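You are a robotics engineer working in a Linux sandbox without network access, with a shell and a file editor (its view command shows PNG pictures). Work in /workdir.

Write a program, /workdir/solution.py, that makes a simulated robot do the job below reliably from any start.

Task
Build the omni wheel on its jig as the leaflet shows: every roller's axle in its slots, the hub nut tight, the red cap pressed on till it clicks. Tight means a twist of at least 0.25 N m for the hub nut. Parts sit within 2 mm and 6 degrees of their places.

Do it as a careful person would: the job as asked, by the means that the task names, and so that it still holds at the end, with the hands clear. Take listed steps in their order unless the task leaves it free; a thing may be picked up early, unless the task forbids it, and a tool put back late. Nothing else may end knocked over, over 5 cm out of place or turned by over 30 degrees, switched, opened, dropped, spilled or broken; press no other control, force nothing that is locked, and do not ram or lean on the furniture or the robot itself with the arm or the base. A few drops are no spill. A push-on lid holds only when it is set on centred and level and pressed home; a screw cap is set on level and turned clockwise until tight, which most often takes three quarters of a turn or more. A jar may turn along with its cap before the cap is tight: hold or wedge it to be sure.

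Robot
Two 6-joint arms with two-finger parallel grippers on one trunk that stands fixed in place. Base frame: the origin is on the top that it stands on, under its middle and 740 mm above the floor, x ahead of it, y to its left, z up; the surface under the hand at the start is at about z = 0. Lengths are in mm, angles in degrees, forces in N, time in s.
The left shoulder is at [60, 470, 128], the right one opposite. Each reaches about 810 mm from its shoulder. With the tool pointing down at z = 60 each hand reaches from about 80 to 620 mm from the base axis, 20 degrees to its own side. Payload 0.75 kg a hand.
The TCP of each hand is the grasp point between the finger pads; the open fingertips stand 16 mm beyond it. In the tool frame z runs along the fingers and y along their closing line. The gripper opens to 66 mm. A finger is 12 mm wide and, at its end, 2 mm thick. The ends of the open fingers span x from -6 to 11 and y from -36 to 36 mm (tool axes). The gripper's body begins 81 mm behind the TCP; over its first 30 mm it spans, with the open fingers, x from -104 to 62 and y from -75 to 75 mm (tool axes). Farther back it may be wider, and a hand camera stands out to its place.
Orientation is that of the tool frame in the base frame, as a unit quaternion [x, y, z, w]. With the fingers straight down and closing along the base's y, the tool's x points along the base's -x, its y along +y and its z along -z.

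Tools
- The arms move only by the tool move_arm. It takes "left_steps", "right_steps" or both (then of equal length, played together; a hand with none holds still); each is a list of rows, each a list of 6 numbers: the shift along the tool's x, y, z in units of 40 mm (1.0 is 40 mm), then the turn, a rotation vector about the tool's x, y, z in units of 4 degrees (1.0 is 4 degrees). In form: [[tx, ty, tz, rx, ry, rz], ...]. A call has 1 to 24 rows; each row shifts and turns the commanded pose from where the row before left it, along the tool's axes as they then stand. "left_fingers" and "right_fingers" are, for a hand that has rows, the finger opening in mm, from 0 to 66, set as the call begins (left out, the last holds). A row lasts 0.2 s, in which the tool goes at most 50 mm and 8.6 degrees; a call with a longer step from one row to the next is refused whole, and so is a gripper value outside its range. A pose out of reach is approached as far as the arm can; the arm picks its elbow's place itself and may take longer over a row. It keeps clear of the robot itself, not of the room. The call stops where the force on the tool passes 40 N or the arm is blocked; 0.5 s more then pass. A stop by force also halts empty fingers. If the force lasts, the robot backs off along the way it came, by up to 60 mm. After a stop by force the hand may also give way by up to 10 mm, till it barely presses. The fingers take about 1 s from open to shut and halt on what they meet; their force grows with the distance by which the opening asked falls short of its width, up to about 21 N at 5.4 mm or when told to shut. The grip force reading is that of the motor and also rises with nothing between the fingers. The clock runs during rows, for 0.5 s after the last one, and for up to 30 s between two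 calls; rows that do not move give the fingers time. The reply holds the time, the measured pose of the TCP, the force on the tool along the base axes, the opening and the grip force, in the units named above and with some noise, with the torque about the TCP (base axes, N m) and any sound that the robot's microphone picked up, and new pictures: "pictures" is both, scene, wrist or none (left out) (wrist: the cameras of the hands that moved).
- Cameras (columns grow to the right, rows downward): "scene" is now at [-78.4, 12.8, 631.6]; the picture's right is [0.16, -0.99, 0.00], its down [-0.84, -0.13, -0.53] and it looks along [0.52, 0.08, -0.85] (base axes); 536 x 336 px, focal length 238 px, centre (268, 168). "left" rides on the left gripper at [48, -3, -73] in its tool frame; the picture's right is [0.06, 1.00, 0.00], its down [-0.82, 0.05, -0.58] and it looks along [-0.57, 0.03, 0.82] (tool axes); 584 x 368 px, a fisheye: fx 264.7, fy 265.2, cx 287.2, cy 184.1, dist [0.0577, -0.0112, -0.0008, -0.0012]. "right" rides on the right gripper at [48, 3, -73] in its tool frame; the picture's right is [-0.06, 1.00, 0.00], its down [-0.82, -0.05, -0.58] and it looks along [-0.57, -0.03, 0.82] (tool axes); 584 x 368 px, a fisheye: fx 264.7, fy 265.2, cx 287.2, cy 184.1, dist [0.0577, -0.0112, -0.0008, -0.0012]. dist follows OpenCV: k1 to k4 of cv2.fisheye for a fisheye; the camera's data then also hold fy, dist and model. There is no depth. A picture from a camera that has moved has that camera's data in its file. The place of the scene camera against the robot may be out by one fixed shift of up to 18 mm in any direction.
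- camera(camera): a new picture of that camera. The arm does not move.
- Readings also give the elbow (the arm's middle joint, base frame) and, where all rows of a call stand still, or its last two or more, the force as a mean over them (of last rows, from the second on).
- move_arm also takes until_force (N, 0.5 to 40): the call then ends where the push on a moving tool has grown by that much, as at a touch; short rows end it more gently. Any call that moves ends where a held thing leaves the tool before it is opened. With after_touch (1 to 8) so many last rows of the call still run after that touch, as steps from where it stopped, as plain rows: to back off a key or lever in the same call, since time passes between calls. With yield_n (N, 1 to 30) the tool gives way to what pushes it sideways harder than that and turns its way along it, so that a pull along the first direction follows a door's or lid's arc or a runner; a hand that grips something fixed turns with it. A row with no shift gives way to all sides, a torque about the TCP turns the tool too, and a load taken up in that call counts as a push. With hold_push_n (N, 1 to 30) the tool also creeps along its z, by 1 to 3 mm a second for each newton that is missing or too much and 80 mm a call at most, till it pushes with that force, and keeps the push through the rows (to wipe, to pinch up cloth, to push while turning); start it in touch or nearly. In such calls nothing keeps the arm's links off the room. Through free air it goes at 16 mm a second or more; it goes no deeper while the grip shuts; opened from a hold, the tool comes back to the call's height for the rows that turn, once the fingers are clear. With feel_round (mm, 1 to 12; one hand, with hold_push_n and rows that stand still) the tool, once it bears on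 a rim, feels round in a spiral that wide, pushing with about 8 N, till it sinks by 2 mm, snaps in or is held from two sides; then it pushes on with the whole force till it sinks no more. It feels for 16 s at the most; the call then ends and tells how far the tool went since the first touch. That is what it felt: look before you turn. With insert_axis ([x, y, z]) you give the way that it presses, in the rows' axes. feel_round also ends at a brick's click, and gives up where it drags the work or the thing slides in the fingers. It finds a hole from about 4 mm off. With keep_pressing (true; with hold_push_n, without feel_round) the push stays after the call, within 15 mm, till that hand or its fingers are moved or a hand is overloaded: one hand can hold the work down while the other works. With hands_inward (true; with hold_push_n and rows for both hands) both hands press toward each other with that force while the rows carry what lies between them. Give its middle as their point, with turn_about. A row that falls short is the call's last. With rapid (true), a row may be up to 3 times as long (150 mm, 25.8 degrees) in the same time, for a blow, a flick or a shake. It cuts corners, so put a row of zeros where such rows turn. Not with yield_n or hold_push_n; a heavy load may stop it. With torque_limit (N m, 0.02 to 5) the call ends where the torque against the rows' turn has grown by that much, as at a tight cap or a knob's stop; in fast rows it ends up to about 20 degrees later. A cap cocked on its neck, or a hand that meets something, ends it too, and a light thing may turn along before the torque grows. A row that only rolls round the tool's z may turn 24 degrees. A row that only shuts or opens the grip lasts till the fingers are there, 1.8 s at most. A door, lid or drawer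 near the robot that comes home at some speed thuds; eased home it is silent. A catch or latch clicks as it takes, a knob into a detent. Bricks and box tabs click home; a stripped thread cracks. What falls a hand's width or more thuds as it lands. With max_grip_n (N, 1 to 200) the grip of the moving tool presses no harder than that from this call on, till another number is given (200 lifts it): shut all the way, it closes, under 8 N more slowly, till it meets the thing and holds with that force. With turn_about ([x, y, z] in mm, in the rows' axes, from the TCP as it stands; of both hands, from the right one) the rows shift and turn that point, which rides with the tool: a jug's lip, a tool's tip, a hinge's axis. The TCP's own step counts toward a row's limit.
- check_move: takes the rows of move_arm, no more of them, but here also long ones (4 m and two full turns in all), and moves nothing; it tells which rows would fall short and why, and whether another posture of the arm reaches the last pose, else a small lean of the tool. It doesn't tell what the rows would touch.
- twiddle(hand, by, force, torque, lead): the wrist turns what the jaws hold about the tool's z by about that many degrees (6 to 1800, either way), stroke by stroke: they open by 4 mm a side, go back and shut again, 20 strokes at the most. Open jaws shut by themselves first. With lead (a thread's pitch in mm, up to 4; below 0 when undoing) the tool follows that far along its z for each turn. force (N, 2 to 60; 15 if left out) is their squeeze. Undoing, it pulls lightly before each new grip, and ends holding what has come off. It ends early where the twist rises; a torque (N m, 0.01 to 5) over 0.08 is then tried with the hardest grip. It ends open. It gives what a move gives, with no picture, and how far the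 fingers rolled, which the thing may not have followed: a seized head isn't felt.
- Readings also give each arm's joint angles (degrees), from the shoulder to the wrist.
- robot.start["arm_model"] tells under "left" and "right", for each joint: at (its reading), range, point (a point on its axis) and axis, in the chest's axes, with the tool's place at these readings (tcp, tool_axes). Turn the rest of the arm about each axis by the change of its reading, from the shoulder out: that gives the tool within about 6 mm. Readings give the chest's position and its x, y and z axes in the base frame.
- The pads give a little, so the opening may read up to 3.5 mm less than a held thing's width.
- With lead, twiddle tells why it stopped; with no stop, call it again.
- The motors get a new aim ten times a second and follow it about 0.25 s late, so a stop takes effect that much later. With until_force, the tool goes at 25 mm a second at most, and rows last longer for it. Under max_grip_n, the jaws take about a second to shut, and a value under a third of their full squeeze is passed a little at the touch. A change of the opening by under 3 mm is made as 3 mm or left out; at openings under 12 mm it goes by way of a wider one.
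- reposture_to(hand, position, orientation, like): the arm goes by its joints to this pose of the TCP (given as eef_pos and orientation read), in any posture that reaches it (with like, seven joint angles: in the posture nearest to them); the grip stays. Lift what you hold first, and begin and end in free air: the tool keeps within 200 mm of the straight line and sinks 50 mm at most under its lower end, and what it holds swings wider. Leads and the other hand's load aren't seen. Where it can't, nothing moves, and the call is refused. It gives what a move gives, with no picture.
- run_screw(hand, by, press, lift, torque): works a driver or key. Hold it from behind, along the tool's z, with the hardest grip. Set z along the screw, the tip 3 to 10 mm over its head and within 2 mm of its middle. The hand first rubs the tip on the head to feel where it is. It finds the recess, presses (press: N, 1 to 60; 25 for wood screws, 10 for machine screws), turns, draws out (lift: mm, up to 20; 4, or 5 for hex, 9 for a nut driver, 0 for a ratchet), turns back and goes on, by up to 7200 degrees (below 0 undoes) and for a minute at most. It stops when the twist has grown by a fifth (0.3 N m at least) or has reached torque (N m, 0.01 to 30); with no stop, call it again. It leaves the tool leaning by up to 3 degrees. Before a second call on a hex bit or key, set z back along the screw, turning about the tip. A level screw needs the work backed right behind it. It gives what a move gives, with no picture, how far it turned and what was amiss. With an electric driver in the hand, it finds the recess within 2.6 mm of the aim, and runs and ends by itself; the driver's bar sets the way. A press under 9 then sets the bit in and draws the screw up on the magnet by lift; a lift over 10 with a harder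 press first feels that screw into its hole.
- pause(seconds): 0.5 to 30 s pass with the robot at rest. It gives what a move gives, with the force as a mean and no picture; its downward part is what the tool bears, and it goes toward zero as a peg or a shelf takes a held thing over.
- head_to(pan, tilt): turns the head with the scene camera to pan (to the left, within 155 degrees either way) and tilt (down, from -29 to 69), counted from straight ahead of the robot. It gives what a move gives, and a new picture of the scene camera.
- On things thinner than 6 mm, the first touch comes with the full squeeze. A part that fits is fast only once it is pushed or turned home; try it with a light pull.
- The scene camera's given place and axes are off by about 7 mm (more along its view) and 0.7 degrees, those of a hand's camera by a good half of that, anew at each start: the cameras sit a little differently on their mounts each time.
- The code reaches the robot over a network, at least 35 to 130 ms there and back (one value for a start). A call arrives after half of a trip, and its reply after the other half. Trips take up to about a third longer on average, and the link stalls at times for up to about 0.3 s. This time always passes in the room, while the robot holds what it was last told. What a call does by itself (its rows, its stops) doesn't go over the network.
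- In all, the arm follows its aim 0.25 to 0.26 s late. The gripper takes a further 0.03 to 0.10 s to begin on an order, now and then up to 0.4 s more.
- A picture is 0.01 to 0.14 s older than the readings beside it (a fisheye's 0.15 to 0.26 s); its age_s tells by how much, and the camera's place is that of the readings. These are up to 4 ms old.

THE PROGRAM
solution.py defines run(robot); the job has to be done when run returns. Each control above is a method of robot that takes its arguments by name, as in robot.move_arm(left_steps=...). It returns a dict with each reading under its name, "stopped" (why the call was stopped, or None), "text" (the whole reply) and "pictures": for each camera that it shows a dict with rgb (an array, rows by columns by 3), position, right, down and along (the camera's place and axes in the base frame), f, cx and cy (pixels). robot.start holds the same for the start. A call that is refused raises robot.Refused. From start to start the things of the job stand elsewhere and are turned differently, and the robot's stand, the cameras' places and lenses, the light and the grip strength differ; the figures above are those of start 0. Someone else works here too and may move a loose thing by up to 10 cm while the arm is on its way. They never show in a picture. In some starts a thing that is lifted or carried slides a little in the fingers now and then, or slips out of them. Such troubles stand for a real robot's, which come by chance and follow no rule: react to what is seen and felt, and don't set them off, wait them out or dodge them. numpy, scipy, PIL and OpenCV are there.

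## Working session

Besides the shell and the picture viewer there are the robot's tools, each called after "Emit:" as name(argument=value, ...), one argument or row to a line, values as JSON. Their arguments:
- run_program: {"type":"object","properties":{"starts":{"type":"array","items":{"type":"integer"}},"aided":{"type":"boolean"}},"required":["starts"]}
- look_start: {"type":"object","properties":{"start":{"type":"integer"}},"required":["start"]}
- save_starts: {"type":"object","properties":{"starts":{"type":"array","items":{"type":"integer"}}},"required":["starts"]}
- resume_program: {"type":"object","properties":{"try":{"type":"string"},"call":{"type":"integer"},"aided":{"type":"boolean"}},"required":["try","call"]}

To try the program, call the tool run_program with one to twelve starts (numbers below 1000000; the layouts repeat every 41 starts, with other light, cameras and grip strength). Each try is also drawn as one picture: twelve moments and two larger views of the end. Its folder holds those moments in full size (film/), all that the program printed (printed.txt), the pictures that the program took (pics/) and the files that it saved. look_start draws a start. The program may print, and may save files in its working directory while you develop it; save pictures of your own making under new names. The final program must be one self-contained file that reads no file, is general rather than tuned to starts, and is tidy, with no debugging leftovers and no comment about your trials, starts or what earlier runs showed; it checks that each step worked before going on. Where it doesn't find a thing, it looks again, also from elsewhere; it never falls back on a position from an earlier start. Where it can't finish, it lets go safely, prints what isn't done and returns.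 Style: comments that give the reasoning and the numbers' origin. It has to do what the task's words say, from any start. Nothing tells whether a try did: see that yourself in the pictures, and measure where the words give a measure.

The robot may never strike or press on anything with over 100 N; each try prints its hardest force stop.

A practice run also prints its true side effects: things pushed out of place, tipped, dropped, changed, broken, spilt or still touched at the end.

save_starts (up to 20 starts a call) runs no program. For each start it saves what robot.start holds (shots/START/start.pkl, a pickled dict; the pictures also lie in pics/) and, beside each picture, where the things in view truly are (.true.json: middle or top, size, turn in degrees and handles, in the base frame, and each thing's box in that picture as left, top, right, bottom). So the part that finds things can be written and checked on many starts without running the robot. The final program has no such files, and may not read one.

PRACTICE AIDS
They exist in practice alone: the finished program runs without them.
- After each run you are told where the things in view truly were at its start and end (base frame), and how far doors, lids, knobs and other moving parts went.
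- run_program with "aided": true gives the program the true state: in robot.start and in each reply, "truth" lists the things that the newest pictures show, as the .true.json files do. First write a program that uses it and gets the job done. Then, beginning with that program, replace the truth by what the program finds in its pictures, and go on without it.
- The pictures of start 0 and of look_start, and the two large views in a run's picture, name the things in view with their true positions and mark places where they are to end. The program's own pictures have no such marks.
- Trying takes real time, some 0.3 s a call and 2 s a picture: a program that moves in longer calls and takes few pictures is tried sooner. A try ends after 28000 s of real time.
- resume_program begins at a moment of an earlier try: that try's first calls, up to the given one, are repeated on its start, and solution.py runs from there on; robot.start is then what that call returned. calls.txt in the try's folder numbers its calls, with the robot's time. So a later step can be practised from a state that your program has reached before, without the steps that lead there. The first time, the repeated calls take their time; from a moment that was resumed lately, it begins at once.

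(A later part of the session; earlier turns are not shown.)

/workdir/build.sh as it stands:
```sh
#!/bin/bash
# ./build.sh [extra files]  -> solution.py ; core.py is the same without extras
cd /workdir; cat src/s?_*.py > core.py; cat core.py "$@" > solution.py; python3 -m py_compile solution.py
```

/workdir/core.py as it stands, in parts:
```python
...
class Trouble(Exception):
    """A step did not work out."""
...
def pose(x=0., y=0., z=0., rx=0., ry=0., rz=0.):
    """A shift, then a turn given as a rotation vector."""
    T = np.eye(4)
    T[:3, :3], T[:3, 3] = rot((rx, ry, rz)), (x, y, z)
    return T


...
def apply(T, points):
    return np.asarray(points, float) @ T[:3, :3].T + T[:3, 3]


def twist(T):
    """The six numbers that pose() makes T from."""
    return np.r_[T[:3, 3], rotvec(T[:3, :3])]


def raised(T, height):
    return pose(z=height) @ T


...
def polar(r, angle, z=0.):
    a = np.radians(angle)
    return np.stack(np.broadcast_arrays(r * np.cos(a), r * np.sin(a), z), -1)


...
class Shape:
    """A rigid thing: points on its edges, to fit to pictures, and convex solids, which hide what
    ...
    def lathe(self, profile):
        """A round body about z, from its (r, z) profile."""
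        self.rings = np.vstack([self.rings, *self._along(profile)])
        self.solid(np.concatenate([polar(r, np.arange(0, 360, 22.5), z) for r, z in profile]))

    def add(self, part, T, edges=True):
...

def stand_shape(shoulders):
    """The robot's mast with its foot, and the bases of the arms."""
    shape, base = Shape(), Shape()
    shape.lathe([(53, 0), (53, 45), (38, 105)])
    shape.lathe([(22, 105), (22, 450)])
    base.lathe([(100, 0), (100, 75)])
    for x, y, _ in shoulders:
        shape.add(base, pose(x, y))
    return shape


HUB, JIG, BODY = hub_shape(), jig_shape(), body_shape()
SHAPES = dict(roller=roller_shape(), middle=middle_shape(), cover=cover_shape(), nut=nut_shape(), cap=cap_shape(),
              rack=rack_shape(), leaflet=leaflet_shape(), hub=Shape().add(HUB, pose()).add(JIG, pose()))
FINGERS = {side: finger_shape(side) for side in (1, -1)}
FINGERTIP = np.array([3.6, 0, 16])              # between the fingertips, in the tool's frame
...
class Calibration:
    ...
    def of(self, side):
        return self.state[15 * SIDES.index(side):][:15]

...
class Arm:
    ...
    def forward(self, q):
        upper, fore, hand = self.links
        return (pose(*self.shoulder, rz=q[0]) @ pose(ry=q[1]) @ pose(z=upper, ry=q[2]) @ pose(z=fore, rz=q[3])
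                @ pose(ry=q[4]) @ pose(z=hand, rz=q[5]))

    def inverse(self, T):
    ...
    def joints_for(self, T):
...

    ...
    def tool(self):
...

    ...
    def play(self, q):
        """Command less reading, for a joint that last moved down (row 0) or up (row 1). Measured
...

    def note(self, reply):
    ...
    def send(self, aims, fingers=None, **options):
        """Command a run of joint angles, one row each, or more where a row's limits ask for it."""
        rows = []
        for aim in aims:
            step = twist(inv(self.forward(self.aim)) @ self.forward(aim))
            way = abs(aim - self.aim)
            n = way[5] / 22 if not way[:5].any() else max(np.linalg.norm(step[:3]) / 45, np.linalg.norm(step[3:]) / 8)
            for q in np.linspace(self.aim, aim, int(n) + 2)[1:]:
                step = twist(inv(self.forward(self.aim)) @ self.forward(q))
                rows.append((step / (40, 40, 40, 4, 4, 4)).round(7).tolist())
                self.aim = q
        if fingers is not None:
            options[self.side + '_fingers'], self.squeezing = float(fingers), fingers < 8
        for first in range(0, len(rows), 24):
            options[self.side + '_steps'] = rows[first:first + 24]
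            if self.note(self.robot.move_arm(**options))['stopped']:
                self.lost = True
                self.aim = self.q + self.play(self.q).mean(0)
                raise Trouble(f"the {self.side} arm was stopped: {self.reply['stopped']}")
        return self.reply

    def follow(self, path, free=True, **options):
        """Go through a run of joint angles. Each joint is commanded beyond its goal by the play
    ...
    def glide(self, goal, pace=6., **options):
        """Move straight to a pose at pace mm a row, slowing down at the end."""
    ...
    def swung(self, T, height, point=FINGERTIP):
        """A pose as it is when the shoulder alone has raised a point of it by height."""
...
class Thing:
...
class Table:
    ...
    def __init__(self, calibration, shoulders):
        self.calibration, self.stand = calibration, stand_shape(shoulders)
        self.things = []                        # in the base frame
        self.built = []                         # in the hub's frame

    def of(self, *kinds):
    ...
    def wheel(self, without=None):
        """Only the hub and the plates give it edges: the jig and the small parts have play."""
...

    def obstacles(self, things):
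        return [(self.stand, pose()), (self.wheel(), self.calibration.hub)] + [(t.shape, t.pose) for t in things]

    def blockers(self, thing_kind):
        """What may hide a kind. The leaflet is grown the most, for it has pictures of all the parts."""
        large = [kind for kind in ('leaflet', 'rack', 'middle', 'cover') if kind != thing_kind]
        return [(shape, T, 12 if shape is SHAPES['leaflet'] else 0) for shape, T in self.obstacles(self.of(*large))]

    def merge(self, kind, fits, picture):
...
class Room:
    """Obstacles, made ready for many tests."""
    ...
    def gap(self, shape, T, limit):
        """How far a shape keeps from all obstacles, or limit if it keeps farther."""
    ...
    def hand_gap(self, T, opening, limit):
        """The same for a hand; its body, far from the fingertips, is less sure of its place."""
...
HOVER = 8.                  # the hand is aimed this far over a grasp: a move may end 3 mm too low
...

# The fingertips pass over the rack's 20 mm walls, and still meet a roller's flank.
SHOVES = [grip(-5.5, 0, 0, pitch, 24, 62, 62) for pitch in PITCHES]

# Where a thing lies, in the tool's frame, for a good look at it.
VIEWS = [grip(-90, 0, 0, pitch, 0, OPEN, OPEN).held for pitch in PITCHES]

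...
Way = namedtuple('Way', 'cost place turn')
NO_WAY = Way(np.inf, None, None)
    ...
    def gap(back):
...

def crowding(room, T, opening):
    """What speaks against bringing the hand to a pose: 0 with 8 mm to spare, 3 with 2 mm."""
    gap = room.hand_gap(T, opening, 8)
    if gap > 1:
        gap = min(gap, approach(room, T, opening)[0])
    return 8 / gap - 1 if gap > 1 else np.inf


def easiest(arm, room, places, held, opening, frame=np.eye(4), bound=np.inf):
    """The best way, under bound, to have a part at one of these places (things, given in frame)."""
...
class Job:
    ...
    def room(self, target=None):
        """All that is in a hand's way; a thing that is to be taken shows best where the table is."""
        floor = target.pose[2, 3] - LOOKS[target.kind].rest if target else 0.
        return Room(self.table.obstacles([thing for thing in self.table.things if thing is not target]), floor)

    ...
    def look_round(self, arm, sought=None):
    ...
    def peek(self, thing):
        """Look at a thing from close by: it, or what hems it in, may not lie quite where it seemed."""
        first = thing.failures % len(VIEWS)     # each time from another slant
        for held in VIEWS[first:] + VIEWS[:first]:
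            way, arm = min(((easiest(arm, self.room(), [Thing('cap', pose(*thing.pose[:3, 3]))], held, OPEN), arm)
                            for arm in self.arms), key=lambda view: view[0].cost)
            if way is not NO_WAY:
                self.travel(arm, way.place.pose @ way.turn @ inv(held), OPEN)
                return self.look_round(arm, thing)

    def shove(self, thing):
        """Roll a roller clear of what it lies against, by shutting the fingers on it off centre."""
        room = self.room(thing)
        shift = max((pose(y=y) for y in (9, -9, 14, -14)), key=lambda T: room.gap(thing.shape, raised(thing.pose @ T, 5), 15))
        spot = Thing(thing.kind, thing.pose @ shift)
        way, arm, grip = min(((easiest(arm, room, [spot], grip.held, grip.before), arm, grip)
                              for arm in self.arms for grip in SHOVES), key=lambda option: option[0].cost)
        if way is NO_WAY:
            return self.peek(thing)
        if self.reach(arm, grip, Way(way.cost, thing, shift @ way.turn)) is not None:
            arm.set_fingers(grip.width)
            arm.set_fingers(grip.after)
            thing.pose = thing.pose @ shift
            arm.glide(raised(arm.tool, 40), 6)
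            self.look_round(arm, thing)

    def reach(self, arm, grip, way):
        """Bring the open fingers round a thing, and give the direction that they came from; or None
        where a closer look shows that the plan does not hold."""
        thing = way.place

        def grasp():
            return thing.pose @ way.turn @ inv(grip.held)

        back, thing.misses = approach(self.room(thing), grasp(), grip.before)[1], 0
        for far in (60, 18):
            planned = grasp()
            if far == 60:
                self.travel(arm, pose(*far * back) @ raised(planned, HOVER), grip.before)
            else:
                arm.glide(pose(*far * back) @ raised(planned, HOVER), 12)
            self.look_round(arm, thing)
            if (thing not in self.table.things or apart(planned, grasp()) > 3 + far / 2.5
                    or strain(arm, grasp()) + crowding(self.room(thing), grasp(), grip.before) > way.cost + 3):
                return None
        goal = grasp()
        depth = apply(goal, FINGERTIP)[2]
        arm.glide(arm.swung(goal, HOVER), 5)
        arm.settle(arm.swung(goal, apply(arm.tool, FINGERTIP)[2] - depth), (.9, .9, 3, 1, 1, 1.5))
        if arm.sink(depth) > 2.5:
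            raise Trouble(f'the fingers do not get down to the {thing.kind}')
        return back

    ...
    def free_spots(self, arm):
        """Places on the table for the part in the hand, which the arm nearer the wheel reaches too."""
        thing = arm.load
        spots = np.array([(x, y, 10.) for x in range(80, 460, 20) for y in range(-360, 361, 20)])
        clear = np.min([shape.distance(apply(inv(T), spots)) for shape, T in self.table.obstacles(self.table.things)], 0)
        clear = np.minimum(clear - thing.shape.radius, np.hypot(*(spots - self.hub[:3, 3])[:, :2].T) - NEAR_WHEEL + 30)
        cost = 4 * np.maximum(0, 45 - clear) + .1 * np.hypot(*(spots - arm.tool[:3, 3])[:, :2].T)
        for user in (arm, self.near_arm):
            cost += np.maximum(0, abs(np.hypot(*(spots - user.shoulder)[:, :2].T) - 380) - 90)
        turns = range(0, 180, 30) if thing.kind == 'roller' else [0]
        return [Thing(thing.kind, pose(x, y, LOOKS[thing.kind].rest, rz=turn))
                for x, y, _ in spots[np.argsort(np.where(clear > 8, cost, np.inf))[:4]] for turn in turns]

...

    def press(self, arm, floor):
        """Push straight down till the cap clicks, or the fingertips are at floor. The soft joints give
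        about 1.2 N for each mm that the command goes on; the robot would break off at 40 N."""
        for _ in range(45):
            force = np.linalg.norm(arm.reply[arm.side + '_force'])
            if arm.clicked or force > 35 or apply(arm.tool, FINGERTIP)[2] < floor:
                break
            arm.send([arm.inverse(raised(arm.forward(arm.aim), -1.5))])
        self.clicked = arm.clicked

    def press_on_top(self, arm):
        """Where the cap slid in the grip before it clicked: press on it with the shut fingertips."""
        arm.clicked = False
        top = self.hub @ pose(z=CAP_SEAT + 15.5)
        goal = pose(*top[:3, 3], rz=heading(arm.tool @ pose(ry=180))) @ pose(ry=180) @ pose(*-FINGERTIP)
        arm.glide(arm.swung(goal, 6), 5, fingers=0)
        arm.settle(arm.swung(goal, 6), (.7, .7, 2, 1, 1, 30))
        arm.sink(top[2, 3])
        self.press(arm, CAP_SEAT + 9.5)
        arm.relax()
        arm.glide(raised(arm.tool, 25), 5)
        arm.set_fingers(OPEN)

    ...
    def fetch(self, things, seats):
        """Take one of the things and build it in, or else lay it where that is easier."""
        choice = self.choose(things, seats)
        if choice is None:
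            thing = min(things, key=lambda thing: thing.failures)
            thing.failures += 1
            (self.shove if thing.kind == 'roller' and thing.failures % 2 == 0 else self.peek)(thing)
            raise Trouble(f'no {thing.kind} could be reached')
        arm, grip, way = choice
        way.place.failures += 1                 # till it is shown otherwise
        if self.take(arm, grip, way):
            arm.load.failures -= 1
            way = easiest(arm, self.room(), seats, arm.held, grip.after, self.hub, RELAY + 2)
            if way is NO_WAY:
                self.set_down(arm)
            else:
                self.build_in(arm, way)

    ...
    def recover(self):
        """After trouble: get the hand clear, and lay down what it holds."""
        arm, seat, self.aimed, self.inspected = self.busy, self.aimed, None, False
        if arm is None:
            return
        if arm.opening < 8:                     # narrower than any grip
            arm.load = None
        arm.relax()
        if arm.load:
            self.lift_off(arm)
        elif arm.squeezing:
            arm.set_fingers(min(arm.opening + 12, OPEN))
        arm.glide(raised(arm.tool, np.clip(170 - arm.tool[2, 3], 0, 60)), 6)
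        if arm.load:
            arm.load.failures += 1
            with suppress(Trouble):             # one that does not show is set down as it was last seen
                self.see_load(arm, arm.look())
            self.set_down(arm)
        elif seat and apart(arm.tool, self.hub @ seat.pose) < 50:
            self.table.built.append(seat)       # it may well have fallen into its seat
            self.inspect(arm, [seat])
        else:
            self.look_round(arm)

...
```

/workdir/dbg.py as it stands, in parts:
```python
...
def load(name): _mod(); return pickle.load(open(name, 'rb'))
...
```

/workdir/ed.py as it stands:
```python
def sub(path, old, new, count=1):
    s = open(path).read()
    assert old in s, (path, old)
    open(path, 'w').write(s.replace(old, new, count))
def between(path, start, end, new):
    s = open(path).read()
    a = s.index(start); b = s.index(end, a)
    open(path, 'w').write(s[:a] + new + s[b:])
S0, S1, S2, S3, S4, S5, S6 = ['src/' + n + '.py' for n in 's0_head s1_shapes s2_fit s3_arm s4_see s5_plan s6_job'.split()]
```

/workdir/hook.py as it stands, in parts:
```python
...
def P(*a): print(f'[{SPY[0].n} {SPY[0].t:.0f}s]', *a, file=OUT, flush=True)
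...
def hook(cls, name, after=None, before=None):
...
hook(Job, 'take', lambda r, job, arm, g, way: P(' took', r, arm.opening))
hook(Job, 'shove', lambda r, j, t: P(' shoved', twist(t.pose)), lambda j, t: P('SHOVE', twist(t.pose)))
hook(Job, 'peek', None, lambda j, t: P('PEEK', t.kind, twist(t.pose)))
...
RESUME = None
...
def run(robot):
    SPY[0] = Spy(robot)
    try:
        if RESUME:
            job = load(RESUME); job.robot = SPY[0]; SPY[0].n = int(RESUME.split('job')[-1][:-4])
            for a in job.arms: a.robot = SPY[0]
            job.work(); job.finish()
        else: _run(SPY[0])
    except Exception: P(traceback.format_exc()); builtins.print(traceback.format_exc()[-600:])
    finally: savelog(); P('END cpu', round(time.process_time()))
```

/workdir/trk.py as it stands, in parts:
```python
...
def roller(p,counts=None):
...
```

```bash
cd /workdir && python3 - <<'EOF'
from ed import *
# keep-out
between(S1, "def stand_shape(shoulders):", "\n\nHUB, JIG", '''def stand_shape(shoulders, berth=False):
    """The robot's mast with its foot, and the bases of the arms; or the berth that the robot makes
    its hands give them, as check_move tells it."""
    shape, base = Shape(), Shape()
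    shape.lathe(np.array([(53, 0), (53, 45), (38, 105)]) + (3 * berth, 0))
    shape.lathe(np.array([(22, 105), (22, 450)]) + (5 * berth, 0))
    base.lathe(np.array([(100, 0), (100, 75)]) + (20 * berth, 0))
    for x, y, _ in shoulders:
        shape.add(base, pose(x, y))
    return shape
''')
sub(S4, '''        self.calibration, self.stand = calibration, stand_shape(shoulders)
''', '''        self.calibration = calibration
        self.stand, self.berth = stand_shape(shoulders), stand_shape(shoulders, berth=True)
''')
sub(S4, '''    def obstacles(self, things):
        return [(self.stand, pose()), (self.wheel(), self.calibration.hub)] + [(t.shape, t.pose) for t in things]
''', '''    def obstacles(self, but=None):
        """What a hand has to keep clear of."""
        return ([(self.berth, pose()), (self.wheel(), self.calibration.hub)]
                + [(thing.shape, thing.pose) for thing in self.things if thing is not but])
''')
sub(S4, '''        large = [kind for kind in ('leaflet', 'rack', 'middle', 'cover') if kind != thing_kind]
        return [(shape, T, 12 if shape is SHAPES['leaflet'] else 0) for shape, T in self.obstacles(self.of(*large))]
''', '''        large = self.of(*{'leaflet', 'rack', 'middle', 'cover'} - {thing_kind})
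        return ([(self.stand, pose(), 0), (self.wheel(), self.calibration.hub, 0)]
                + [(thing.shape, thing.pose, 12 * (thing.kind == 'leaflet')) for thing in large])
''')
sub(S6, "Room(self.table.obstacles([thing for thing in self.table.things if thing is not target]), floor)", "Room(self.table.obstacles(but=target), floor)")
sub(S6, "in self.table.obstacles(self.table.things)], 0)", "in self.table.obstacles()], 0)")
sub(S3, '''            if self.note(self.robot.move_arm(**options))['stopped']:
                self.lost = True
                self.aim = self.q + self.play(self.q).mean(0)
                raise Trouble(f"the {self.side} arm was stopped: {self.reply['stopped']}")
''', '''            reply = self.note(self.robot.move_arm(**options))
            if reply['stopped'] or 'out of reach' in reply['text']:
                self.lost = True
                self.aim = self.q + self.play(self.q).mean(0)
                raise Trouble(f"the {self.side} arm was stopped: {reply['stopped'] or 'it can get no farther'}")
''')
# way out
sub(S5, "def crowding(room", '''def way_out(room, T, opening):
    """The direction in which a hand gets clear soonest: straight up, unless another is far better."""
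    directions = [np.array([0, 0, 1.]), -T[:3, 2], *polar(.7, range(0, 360, 45), .7)]
    gaps = [np.mean([room.hand_gap(pose(*far * way) @ T, opening, 8) for far in (5, 10, 20, 40)]) for way in directions]
    return directions[0 if gaps[0] > max(gaps) - 1.5 else np.argmax(gaps)]


def crowding(room''')
sub(S6, '''        arm.glide(raised(arm.tool, np.clip(170 - arm.tool[2, 3], 0, 60)), 6)
''', '''        far = np.clip(170 - arm.tool[2, 3], 20, 60)
        arm.glide(pose(*far * way_out(self.room(), arm.tool, arm.opening)) @ arm.tool, 6)
''')
# drag
between(S5, "# The fingertips pass over the rack's", "\n# Where a thing lies", '''# Both fingertips on a point, 16 mm apart along a roller.
TOUCHES = [grip(0, 0, 90, pitch, 0, 16, 16) for pitch in (0, 20, -20)]
''')
between(S6, "    def shove(self", "    def reach(self", '''    def drag(self, thing):
        """Roll a roller away from what it lies against, under the fingertips. They come down 4 mm behind
        its top and go on for 24 mm, which takes it half as far."""
        room = self.room(thing)
        side = max((1, -1), key=lambda m: room.gap(thing.shape, raised(thing.pose @ pose(y=9 * m), 5), 15))
        top = pose(y=-4 * side, z=13.5)
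        way, arm, grip = min(((easiest(arm, room, [Thing(thing.kind, thing.pose @ top)], grip.held, grip.before), arm, grip)
                              for arm in self.arms for grip in TOUCHES), key=lambda option: option[0].cost)
        back = None if way is NO_WAY else self.reach(arm, grip, Way(way.cost, thing, top @ way.turn))
        if back is not None:
            across = side * thing.pose[:3, 1]
            arm.follow([arm.joints_for(pose(*far * across) @ raised(arm.tool, -depth))
                        for far, depth in [(0, 2), (0, 4)] + [(far, 5) for far in range(0, 25, 2)]], free=False)
            thing.pose = pose(*12 * across) @ thing.pose
            arm.glide(pose(*32 * back) @ raised(arm.tool, HOVER), 6)
        self.peek(thing)

''')
sub(S6, "(self.shove if", "(self.drag if")
sub(S6, '''            self.look_round(arm, thing)
            if (thing not in self.table.things or''', '''            self.look_round(arm, thing)
            if thing.misses and far == 18:      # someone may have moved it just now
                self.look_round(arm, thing)
            if (thing not in self.table.things or''')
# press
between(S6, "    def press(self, arm, floor):", "    def press_on_top", '''    def press(self, arm, floor):
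        """Push straight down till the cap clicks, or the fingertips are at floor. The soft joints give
        about 1.2 N for each mm that the command goes on; the robot would break off at 40 N. They also
        let the fingers drift outward, which would cock the cap, so the command steers against that."""
        start = apply(arm.tool, FINGERTIP)
        for _ in range(45):
            tip = apply(arm.tool, FINGERTIP)
            if arm.clicked or np.linalg.norm(arm.reply[arm.side + '_force']) > 36 or tip[2] < floor:
                break
            arm.send([arm.inverse(pose(*np.clip(.6 * (start - tip)[:2], -1, 1), -1.5) @ arm.forward(arm.aim))])
        self.clicked = arm.clicked

''')
sub(S6, "press on it with the shut fingertips.", "press on it with both fingertips.")
sub(S6, "arm.glide(arm.swung(goal, 6), 5, fingers=0)", "arm.glide(arm.swung(goal, 6), 5, fingers=5)")
sub('hook.py', "hook(Job, 'shove', lambda r, j, t: P(' shoved', twist(t.pose)), lambda j, t: P('SHOVE', twist(t.pose)))", "hook(Job, 'drag', lambda r, j, t: P(' dragged', twist(t.pose)), lambda j, t: P('SHOVE', twist(t.pose)))")
sub('hook.py', "            job = load(RESUME); job.robot", "            job = load(RESUME); job.table.berth = stand_shape([a.shoulder for a in job.arms], True); job.robot")
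EOF
sed -i "s#^RESUME = .*#RESUME = '/workdir/runs/028_start46/job381.pkl'#; s/^SAVE = .*/SAVE = False/" hook.py; ls runs/028_start46/job38*; ./build.sh dbg.py hook.py
```

```text
runs/028_start46/job381.pkl
runs/028_start46/job385.pkl
runs/028_start46/job388.pkl
```

Emit:
resume_program(
  try="028_start46",
  call=381,
  aided=true,
)

```text
start 46: the program ran to its end; ended at 717 s after 59 calls; force stops 0; side effects: none; picture: runs/030_start46/film.png
truly, at the start (base frame, mm): rubber roller middle [124.0, 97.0, 12.0], turned -176.0 degrees; rubber roller middle [291.0, 453.0, 12.0], turned 69.0 degrees; rubber roller middle [383.0, 379.0, 12.0], turned 50.0 degrees; rubber roller middle [239.0, 336.0, 12.0], turned 120.0 degrees; rubber roller middle [386.0, 61.0, 12.0], turned 173.0 degrees; rubber roller middle [119.0, -69.0, 12.0], turned -167.0 degrees; rubber roller middle [112.0, 39.0, 12.0], turned 29.0 degrees; rubber roller middle [370.0, -17.0, 12.0], turned 162.0 degrees; rubber roller middle [455.0, -211.0, 12.0], turned 145.0 degrees; rubber roller middle [94.0, -135.0, 12.0], turned 6.0 degrees; middle plate middle [74.0, 281.0, 18.0], turned -8.0 degrees; cover plate middle [181.0, -322.0, 9.0], turned -137.0 degrees; hub nut middle [366.0, -224.0, 6.0], turned -39.0 degrees; thread cap middle [396.0, 304.0, 7.0], turned -174.0 degrees; roller rack middle [290.0, 220.0, 10.0], turned -90.0 degrees; hub plate middle [248.0, 50.0, 66.0], turned -90.0 degrees
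truly, at the end (base frame, mm): rubber roller middle [235.0, 2.0, 71.0], turned -18.0 degrees; rubber roller middle [234.0, 99.0, 71.0], turned 18.0 degrees; rubber roller middle [210.0, 19.0, 44.0], turned 127.0 degrees; rubber roller middle [301.0, 51.0, 44.0], turned -89.0 degrees; rubber roller middle [42.0, 53.0, 12.0], turned -73.0 degrees; rubber roller middle [266.0, 1.0, 44.0], turned -161.0 degrees; rubber roller middle [291.0, 20.0, 71.0], turned -126.0 degrees; rubber roller middle [199.0, 50.0, 71.0], turned 91.0 degrees; middle plate middle [250.0, 50.0, 65.0], turned -18.0 degrees; cover plate middle [181.0, -322.0, 9.0], turned -137.0 degrees; hub nut middle [366.0, -224.0, 6.0], turned -39.0 degrees; roller rack middle [290.0, 220.0, 10.0], turned -90.0 degrees; roller rack middle [290.0, -120.0, 10.0], turned -90.0 degrees
```

```bash
cd /workdir && sed -i 's#^RESUME = .*#RESUME = None#' hook.py && cat runs/030_start46/out.txt | tail -80 && wc -l src/*.py
```

```text
[381 0s] NO CHOICE [array([ 43.13,  51.95,  13.3 ,   0.03,  -0.03, 107.13])]
[381 0s] PEEK roller [ 43.13  51.95  13.3    0.03  -0.03 107.13]
[385 613s] SAY no roller could be reached
[388 618s] NO CHOICE [array([ 44.6 ,  51.41,  13.62,  -0.19,   0.14, 106.34])]
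[388 618s] SHOVE [ 44.6   51.41  13.62  -0.19   0.14 106.34]
[388 618s] PEEK roller [ 44.6   51.41  13.62  -0.19   0.14 106.34]
[390 622s]  dragged [ 44.47  50.97  13.62   0.45  -0.33 106.3 ]
[390 622s] SAY no roller could be reached
[393 626s] NO CHOICE [array([ 44.47,  50.97,  13.62,   0.45,  -0.33, 106.3 ])]
[393 626s] PEEK roller [ 44.47  50.97  13.62   0.45  -0.33 106.3 ]
[395 629s] SAY no roller could be reached
[398 633s] NO CHOICE [array([ 44.28,  50.84,  13.43,   0.15,  -0.11, 106.6 ])]
[398 633s] SHOVE [ 44.28  50.84  13.43   0.15  -0.11 106.6 ]
[398 633s] PEEK roller [ 44.28  50.84  13.43   0.15  -0.11 106.6 ]
[400 639s]  dragged [ 45.08  51.48  11.51  -0.23   0.17 107.25]
[400 639s] SAY no roller could be reached
[403 644s] NO CHOICE [array([ 45.08,  51.48,  11.51,  -0.23,   0.17, 107.25])]
[403 644s] PEEK roller [ 45.08  51.48  11.51  -0.23   0.17 107.25]
[405 650s] SAY no roller could be reached
[408 654s] NO CHOICE [array([ 44.52,  50.94,  13.57,   0.53,  -0.39, 106.69])]
[408 654s] SHOVE [ 44.52  50.94  13.57   0.53  -0.39 106.69]
[408 654s] PEEK roller [ 44.52  50.94  13.57   0.53  -0.39 106.69]
[410 659s]  dragged [ 44.63  50.83  13.28   0.34  -0.25 106.56]
[410 659s] SAY no roller could be reached
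[413 663s] NO CHOICE [array([ 44.63,  50.83,  13.28,   0.34,  -0.25, 106.56])]
[413 663s] PEEK roller [ 44.63  50.83  13.28   0.34  -0.25 106.56]
[415 667s] SAY no roller could be reached
[418 672s] NO CHOICE [array([ 44.46,  50.86,  13.34,   0.35,  -0.26, 106.59])]
[418 672s] SHOVE [ 44.46  50.86  13.34   0.35  -0.26 106.59]
[418 672s] PEEK roller [ 44.46  50.86  13.34   0.35  -0.26 106.59]
[420 676s]  dragged [ 44.35  51.01  12.98   0.13  -0.1  106.26]
[420 676s] SAY no roller could be reached
[423 680s] NO CHOICE [array([ 44.35,  51.01,  12.98,   0.13,  -0.1 , 106.26])]
[423 680s] PEEK roller [ 44.35  51.01  12.98   0.13  -0.1  106.26]
[425 686s] SAY no roller could be reached
[428 691s] NO CHOICE [array([ 45.26,  51.28,  11.69,  -0.51,   0.38, 107.04])]
[428 691s] SHOVE [ 45.26  51.28  11.69  -0.51   0.38 107.04]
[434 704s] SAY the left arm was stopped: it can get no farther
[440 717s] SAY Not done: the upper rollers, the cover plate, the hub nut, the red cap, tightening the nut, pressing the cap home
[440 717s] END cpu 21
  100 src/s0_head.py
  297 src/s1_shapes.py
  160 src/s2_fit.py
  308 src/s3_arm.py
  189 src/s4_see.py
  171 src/s5_plan.py
  636 src/s6_job.py
 1861 total
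```

```bash
cd /workdir && cat src/s5_plan.py
```

```text
# ---------------------------------------------------------------------------------------------
# Planning grasps and ways
# ---------------------------------------------------------------------------------------------

class Room:
    """Obstacles, made ready for many tests."""

    def __init__(self, obstacles, floor):
        self.floor = floor                      # the height of the surface under the hand
        self.items = [(shape, inv(T), apply(T, shape.skin)) for shape, T in obstacles]
        self.low = np.array([skin.min(0) for _, _, skin in self.items])
        self.high = np.array([skin.max(0) for _, _, skin in self.items])

    def gap(self, shape, T, limit):
        """How far a shape keeps from all obstacles, or limit if it keeps farther."""
        corners = apply(T, shape.corners)
        low, high = corners.min(0) - limit, corners.max(0) + limit
        for k in np.flatnonzero((self.low < high).all(1) & (self.high > low).all(1)):
            other, back, skin = self.items[k]
            near = skin[((skin > low) & (skin < high)).all(1)]
            limit = min(other.distance(apply(back, corners)).min(), shape.distance(apply(inv(T), near)).min(initial=limit))
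        return limit

    def hand_gap(self, T, opening, limit):
        """The same for a hand; its body, far from the fingertips, is less sure of its place."""
        if min(apply(T, jaws(opening).corners)[:, 2].min() - 1.5, apply(T, BODY.corners)[:, 2].min() - 8) < self.floor:
            return 0.
        return min(self.gap(jaws(opening), T, limit), self.gap(BODY, T, limit + 3) - 3)


def downward(x, y, z, yaw=0., pitch=0., roll=0.):
    """A tool pose that points down; a pitch above 0 swings the fingers toward the camera's side."""
    return pose(x, y, z, rz=yaw) @ pose(ry=180 + pitch) @ pose(rx=roll)


# held: the part's pose in the tool's frame; width: what the fingers shut on; before and after:
# their opening when they take the part and when they leave it; cost: what speaks against it.
Grip = namedtuple('Grip', 'held width before after cost')


def grip(depth, z, yaw, pitch, width, before, after, cost=0., x=0.):
    """A grip that has the part's point (x, 0, z) so far behind the fingertips."""
    return Grip(pose(*FINGERTIP - (0, 0, depth)) @ inv(downward(x, 0, z, yaw, pitch)), width, before, after, cost)


HOVER = 8.                  # the hand is aimed this far over a grasp: a move may end 3 mm too low
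PITCHES = (0, 12, -12, 24, -24)
STEEP = (36, -36, -46)      # the fisheye's side of the hand can come lower than the housing's
IN_GAPS = ((0, 0), (0, 12), (0, 24), (180, -12), (180, -24))    # yaws and pitches at which a tapered finger fits
GRIPS = dict(
    # Across the barrel; with less room, where it is tight; by the axle's ends, only to move it.
    roller=[grip(6.5, 0, 0, pitch, 25, 44, 32) for pitch in PITCHES]
    + [grip(5, 0, 0, pitch, 25, 33, 32, 1.5) for pitch in PITCHES + STEEP] + [grip(5, 0, 90, 0, 50, 62, 60, 3)],
    # The plates deep between their arms, where a slide of some mm does no harm; no two of the five
    # gaps lie opposite, so that is off centre. Else by their bosses, 2 mm over the arms.
    middle=[grip(0, 14 + abs(pitch) / 24, yaw, pitch, 43.2, 56, 52, x=6.5 - abs(pitch) / 16) for yaw, pitch in IN_GAPS]
    + [grip(0, 29.3 + abs(pitch) / 12, yaw, pitch, 39.4, 58, 52, 2.5) for pitch in PITCHES for yaw in (0, 24, 48)],
    cover=[grip(0, 2.5 + abs(pitch) / 12, yaw, pitch, 52.4, OPEN, 61, x=4.7) for yaw, pitch in IN_GAPS]
    + [grip(0, 9.7 + abs(pitch) / 12, yaw, pitch, 52.4, OPEN, 62, 2.5) for pitch in PITCHES for yaw in (0, 24, 48)],
    # These two are best held straight, for they are pushed onto the stud.
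    nut=[grip(0, 2.8 + abs(pitch) / 12, 0, pitch, 38, 54, 48, abs(pitch) / 12) for pitch in PITCHES + STEEP],
    cap=[grip(0, 2.8 + abs(pitch) / 12, 0, pitch, 18, 32, 28, abs(pitch) / 6) for pitch in PITCHES + STEEP])

# Both fingertips on a point, 16 mm apart along a roller.
TOUCHES = [grip(0, 0, 90, pitch, 0, 16, 16) for pitch in (0, 20, -20)]

# Where a thing lies, in the tool's frame, for a good look at it.
VIEWS = [grip(-90, 0, 0, pitch, 0, OPEN, OPEN).held for pitch in PITCHES]

# The turns that leave a part looking the same.
FIVEFOLD, ROUND = [pose(rz=turn) for turn in FIVE], [pose(rz=turn) for turn in range(0, 360, 20)]
SYMMETRIES = dict(roller=[pose(rz=flip) @ pose(rx=lean) for flip in (0, 180) for lean in (0, 9, -9, 16, -16, 28, -28)],
                  middle=FIVEFOLD, cover=FIVEFOLD, nut=ROUND, cap=ROUND)

# One way to have a part in the hand at a place: what it costs, and which of its turns it takes.
Way = namedtuple('Way', 'cost place turn')
NO_WAY = Way(np.inf, None, None)


def behind_mast(arm, T):
    """Whether the forearm would come within 20 mm of the mast; both are about 50 mm thick."""
    line = np.linspace(arm.shoulder, apply(T, (0, 0, -arm.links[2])), 40)
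    return np.hypot(line[:, 0], line[:, 1]).min() < 70


def strain(arm, T):
    """What speaks against a tool pose: joints near their ends, a stretched arm, a leaning hand."""
    q = arm.joints_for(T)
    slack = min((q - arm.LOWEST).min(), (arm.HIGHEST - q).min())
    if slack < 4 or behind_mast(arm, T):
        return np.inf
    return .15 * max(0, 12 - slack) + .12 * max(0, 48 - q[2]) + .04 * (180 - tilt(T)) + .002 * abs(q[5] - arm.q[5])


def approach(room, T, opening):
    """The gap that a hand keeps on its way in to a pose, and the direction that it comes from:
    straight above or, where something overhangs, along its fingers."""
    def gap(back):
        return min(room.hand_gap(pose(*far * back) @ raised(T, HOVER), opening, 8) for far in (0, 20, 60))

    up, along = np.array([0, 0, 1.]), -T[:3, 2]
    clear = gap(up)
    return (gap(along), along) if clear < 8 and gap(along) > clear + .5 else (clear, up)


def way_out(room, T, opening):
    """The direction in which a hand gets clear soonest: straight up, unless another is far better."""
    directions = [np.array([0, 0, 1.]), -T[:3, 2], *polar(.7, range(0, 360, 45), .7)]
    gaps = [np.mean([room.hand_gap(pose(*far * way) @ T, opening, 8) for far in (5, 10, 20, 40)]) for way in directions]
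    return directions[0 if gaps[0] > max(gaps) - 1.5 else np.argmax(gaps)]


def crowding(room, T, opening):
    """What speaks against bringing the hand to a pose: 0 with 8 mm to spare, 3 with 2 mm."""
    gap = room.hand_gap(T, opening, 8)
    if gap > 1:
        gap = min(gap, approach(room, T, opening)[0])
    return 8 / gap - 1 if gap > 1 else np.inf


def easiest(arm, room, places, held, opening, frame=np.eye(4), bound=np.inf):
    """The best way, under bound, to have a part at one of these places (things, given in frame)."""
    options = [(place, turn, frame @ place.pose @ turn @ inv(held)) for place in places for turn in SYMMETRIES[place.kind]]
    best = NO_WAY
    for cost, k in sorted((strain(arm, T), k) for k, (_, _, T) in enumerate(options)):
        if cost >= min(bound, best.cost):
            break
        place, turn, T = options[k]
        cost += crowding(room, T, opening)
        if cost < min(bound, best.cost):
            best = Way(cost, place, turn)
    return best


def ways_round(arm, end):
    """Runs of joint angles from where the arm is to end, the lowest and straightest first: a part
    that slips out should not fall far."""
    def lifted(q, height):
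        tip = apply(arm.tool_at(q), FINGERTIP)
        return q - (0, max(0, height - tip[2]) / np.radians(np.hypot(*(tip - arm.shoulder)[:2])), 0, 0, 0, 0)

    detours = [(0, .5, .5)] + [(inward, share, roll) for inward in (50, -50, 100, -100, 160)
                               for share, roll in ((.5, .5), (.2, 0), (.8, 1))] + [(0, .5, 0), (0, .5, 1)]
    for height in (0, 70, 105, 140, 175, 220, 280):
        first, last = lifted(arm.q, height), lifted(end, height)
        for inward, share, roll in detours:
            via = first + (last - first) * ([share] * 5 + [roll])
            via = arm.joints_for(pose(*polar(-inward, via[0])) @ arm.tool_at(via))
            path, corners = [arm.q], [arm.q, first, via, last, end]
            for a, b in zip(corners, corners[1:]):
                rows = int(np.ceil((abs(b - a) / (3.5, 3, 3.5, 6, 6, 7)).max()))    # about 150 mm a second
                path += list(np.linspace(a, b, rows + 1)[1:])
            if (via > arm.LOWEST).all() and (via < arm.HIGHEST).all():
                yield path


def route(arm, room, goal, opening):
    """A way to a tool pose that keeps 15 mm clear, or 7 if it must, and less only near its ends."""
    def gap(T):
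        clear = room.hand_gap(T, opening, 15)
        return min(clear, room.gap(arm.load.shape, T @ arm.held, 15)) if arm.load else clear

    ends = [(T[:3, 3], gap(T)) for T in (arm.tool, goal)]
    for margin in (15, 7):
        for path in ways_round(arm, arm.joints_for(goal)):
            if all(gap(T) > min(margin, *(clear + np.linalg.norm(T[:3, 3] - at) * margin / 80 for at, clear in ends)) - 1.5
                   for T in map(arm.tool_at, path[::-3] + path)):
                return [*path[1:-1], path[-1] + .3 * (path[-2] - path[-1]), path[-1]]
    raise Trouble(f'the {arm.side} arm has no clear way')
```

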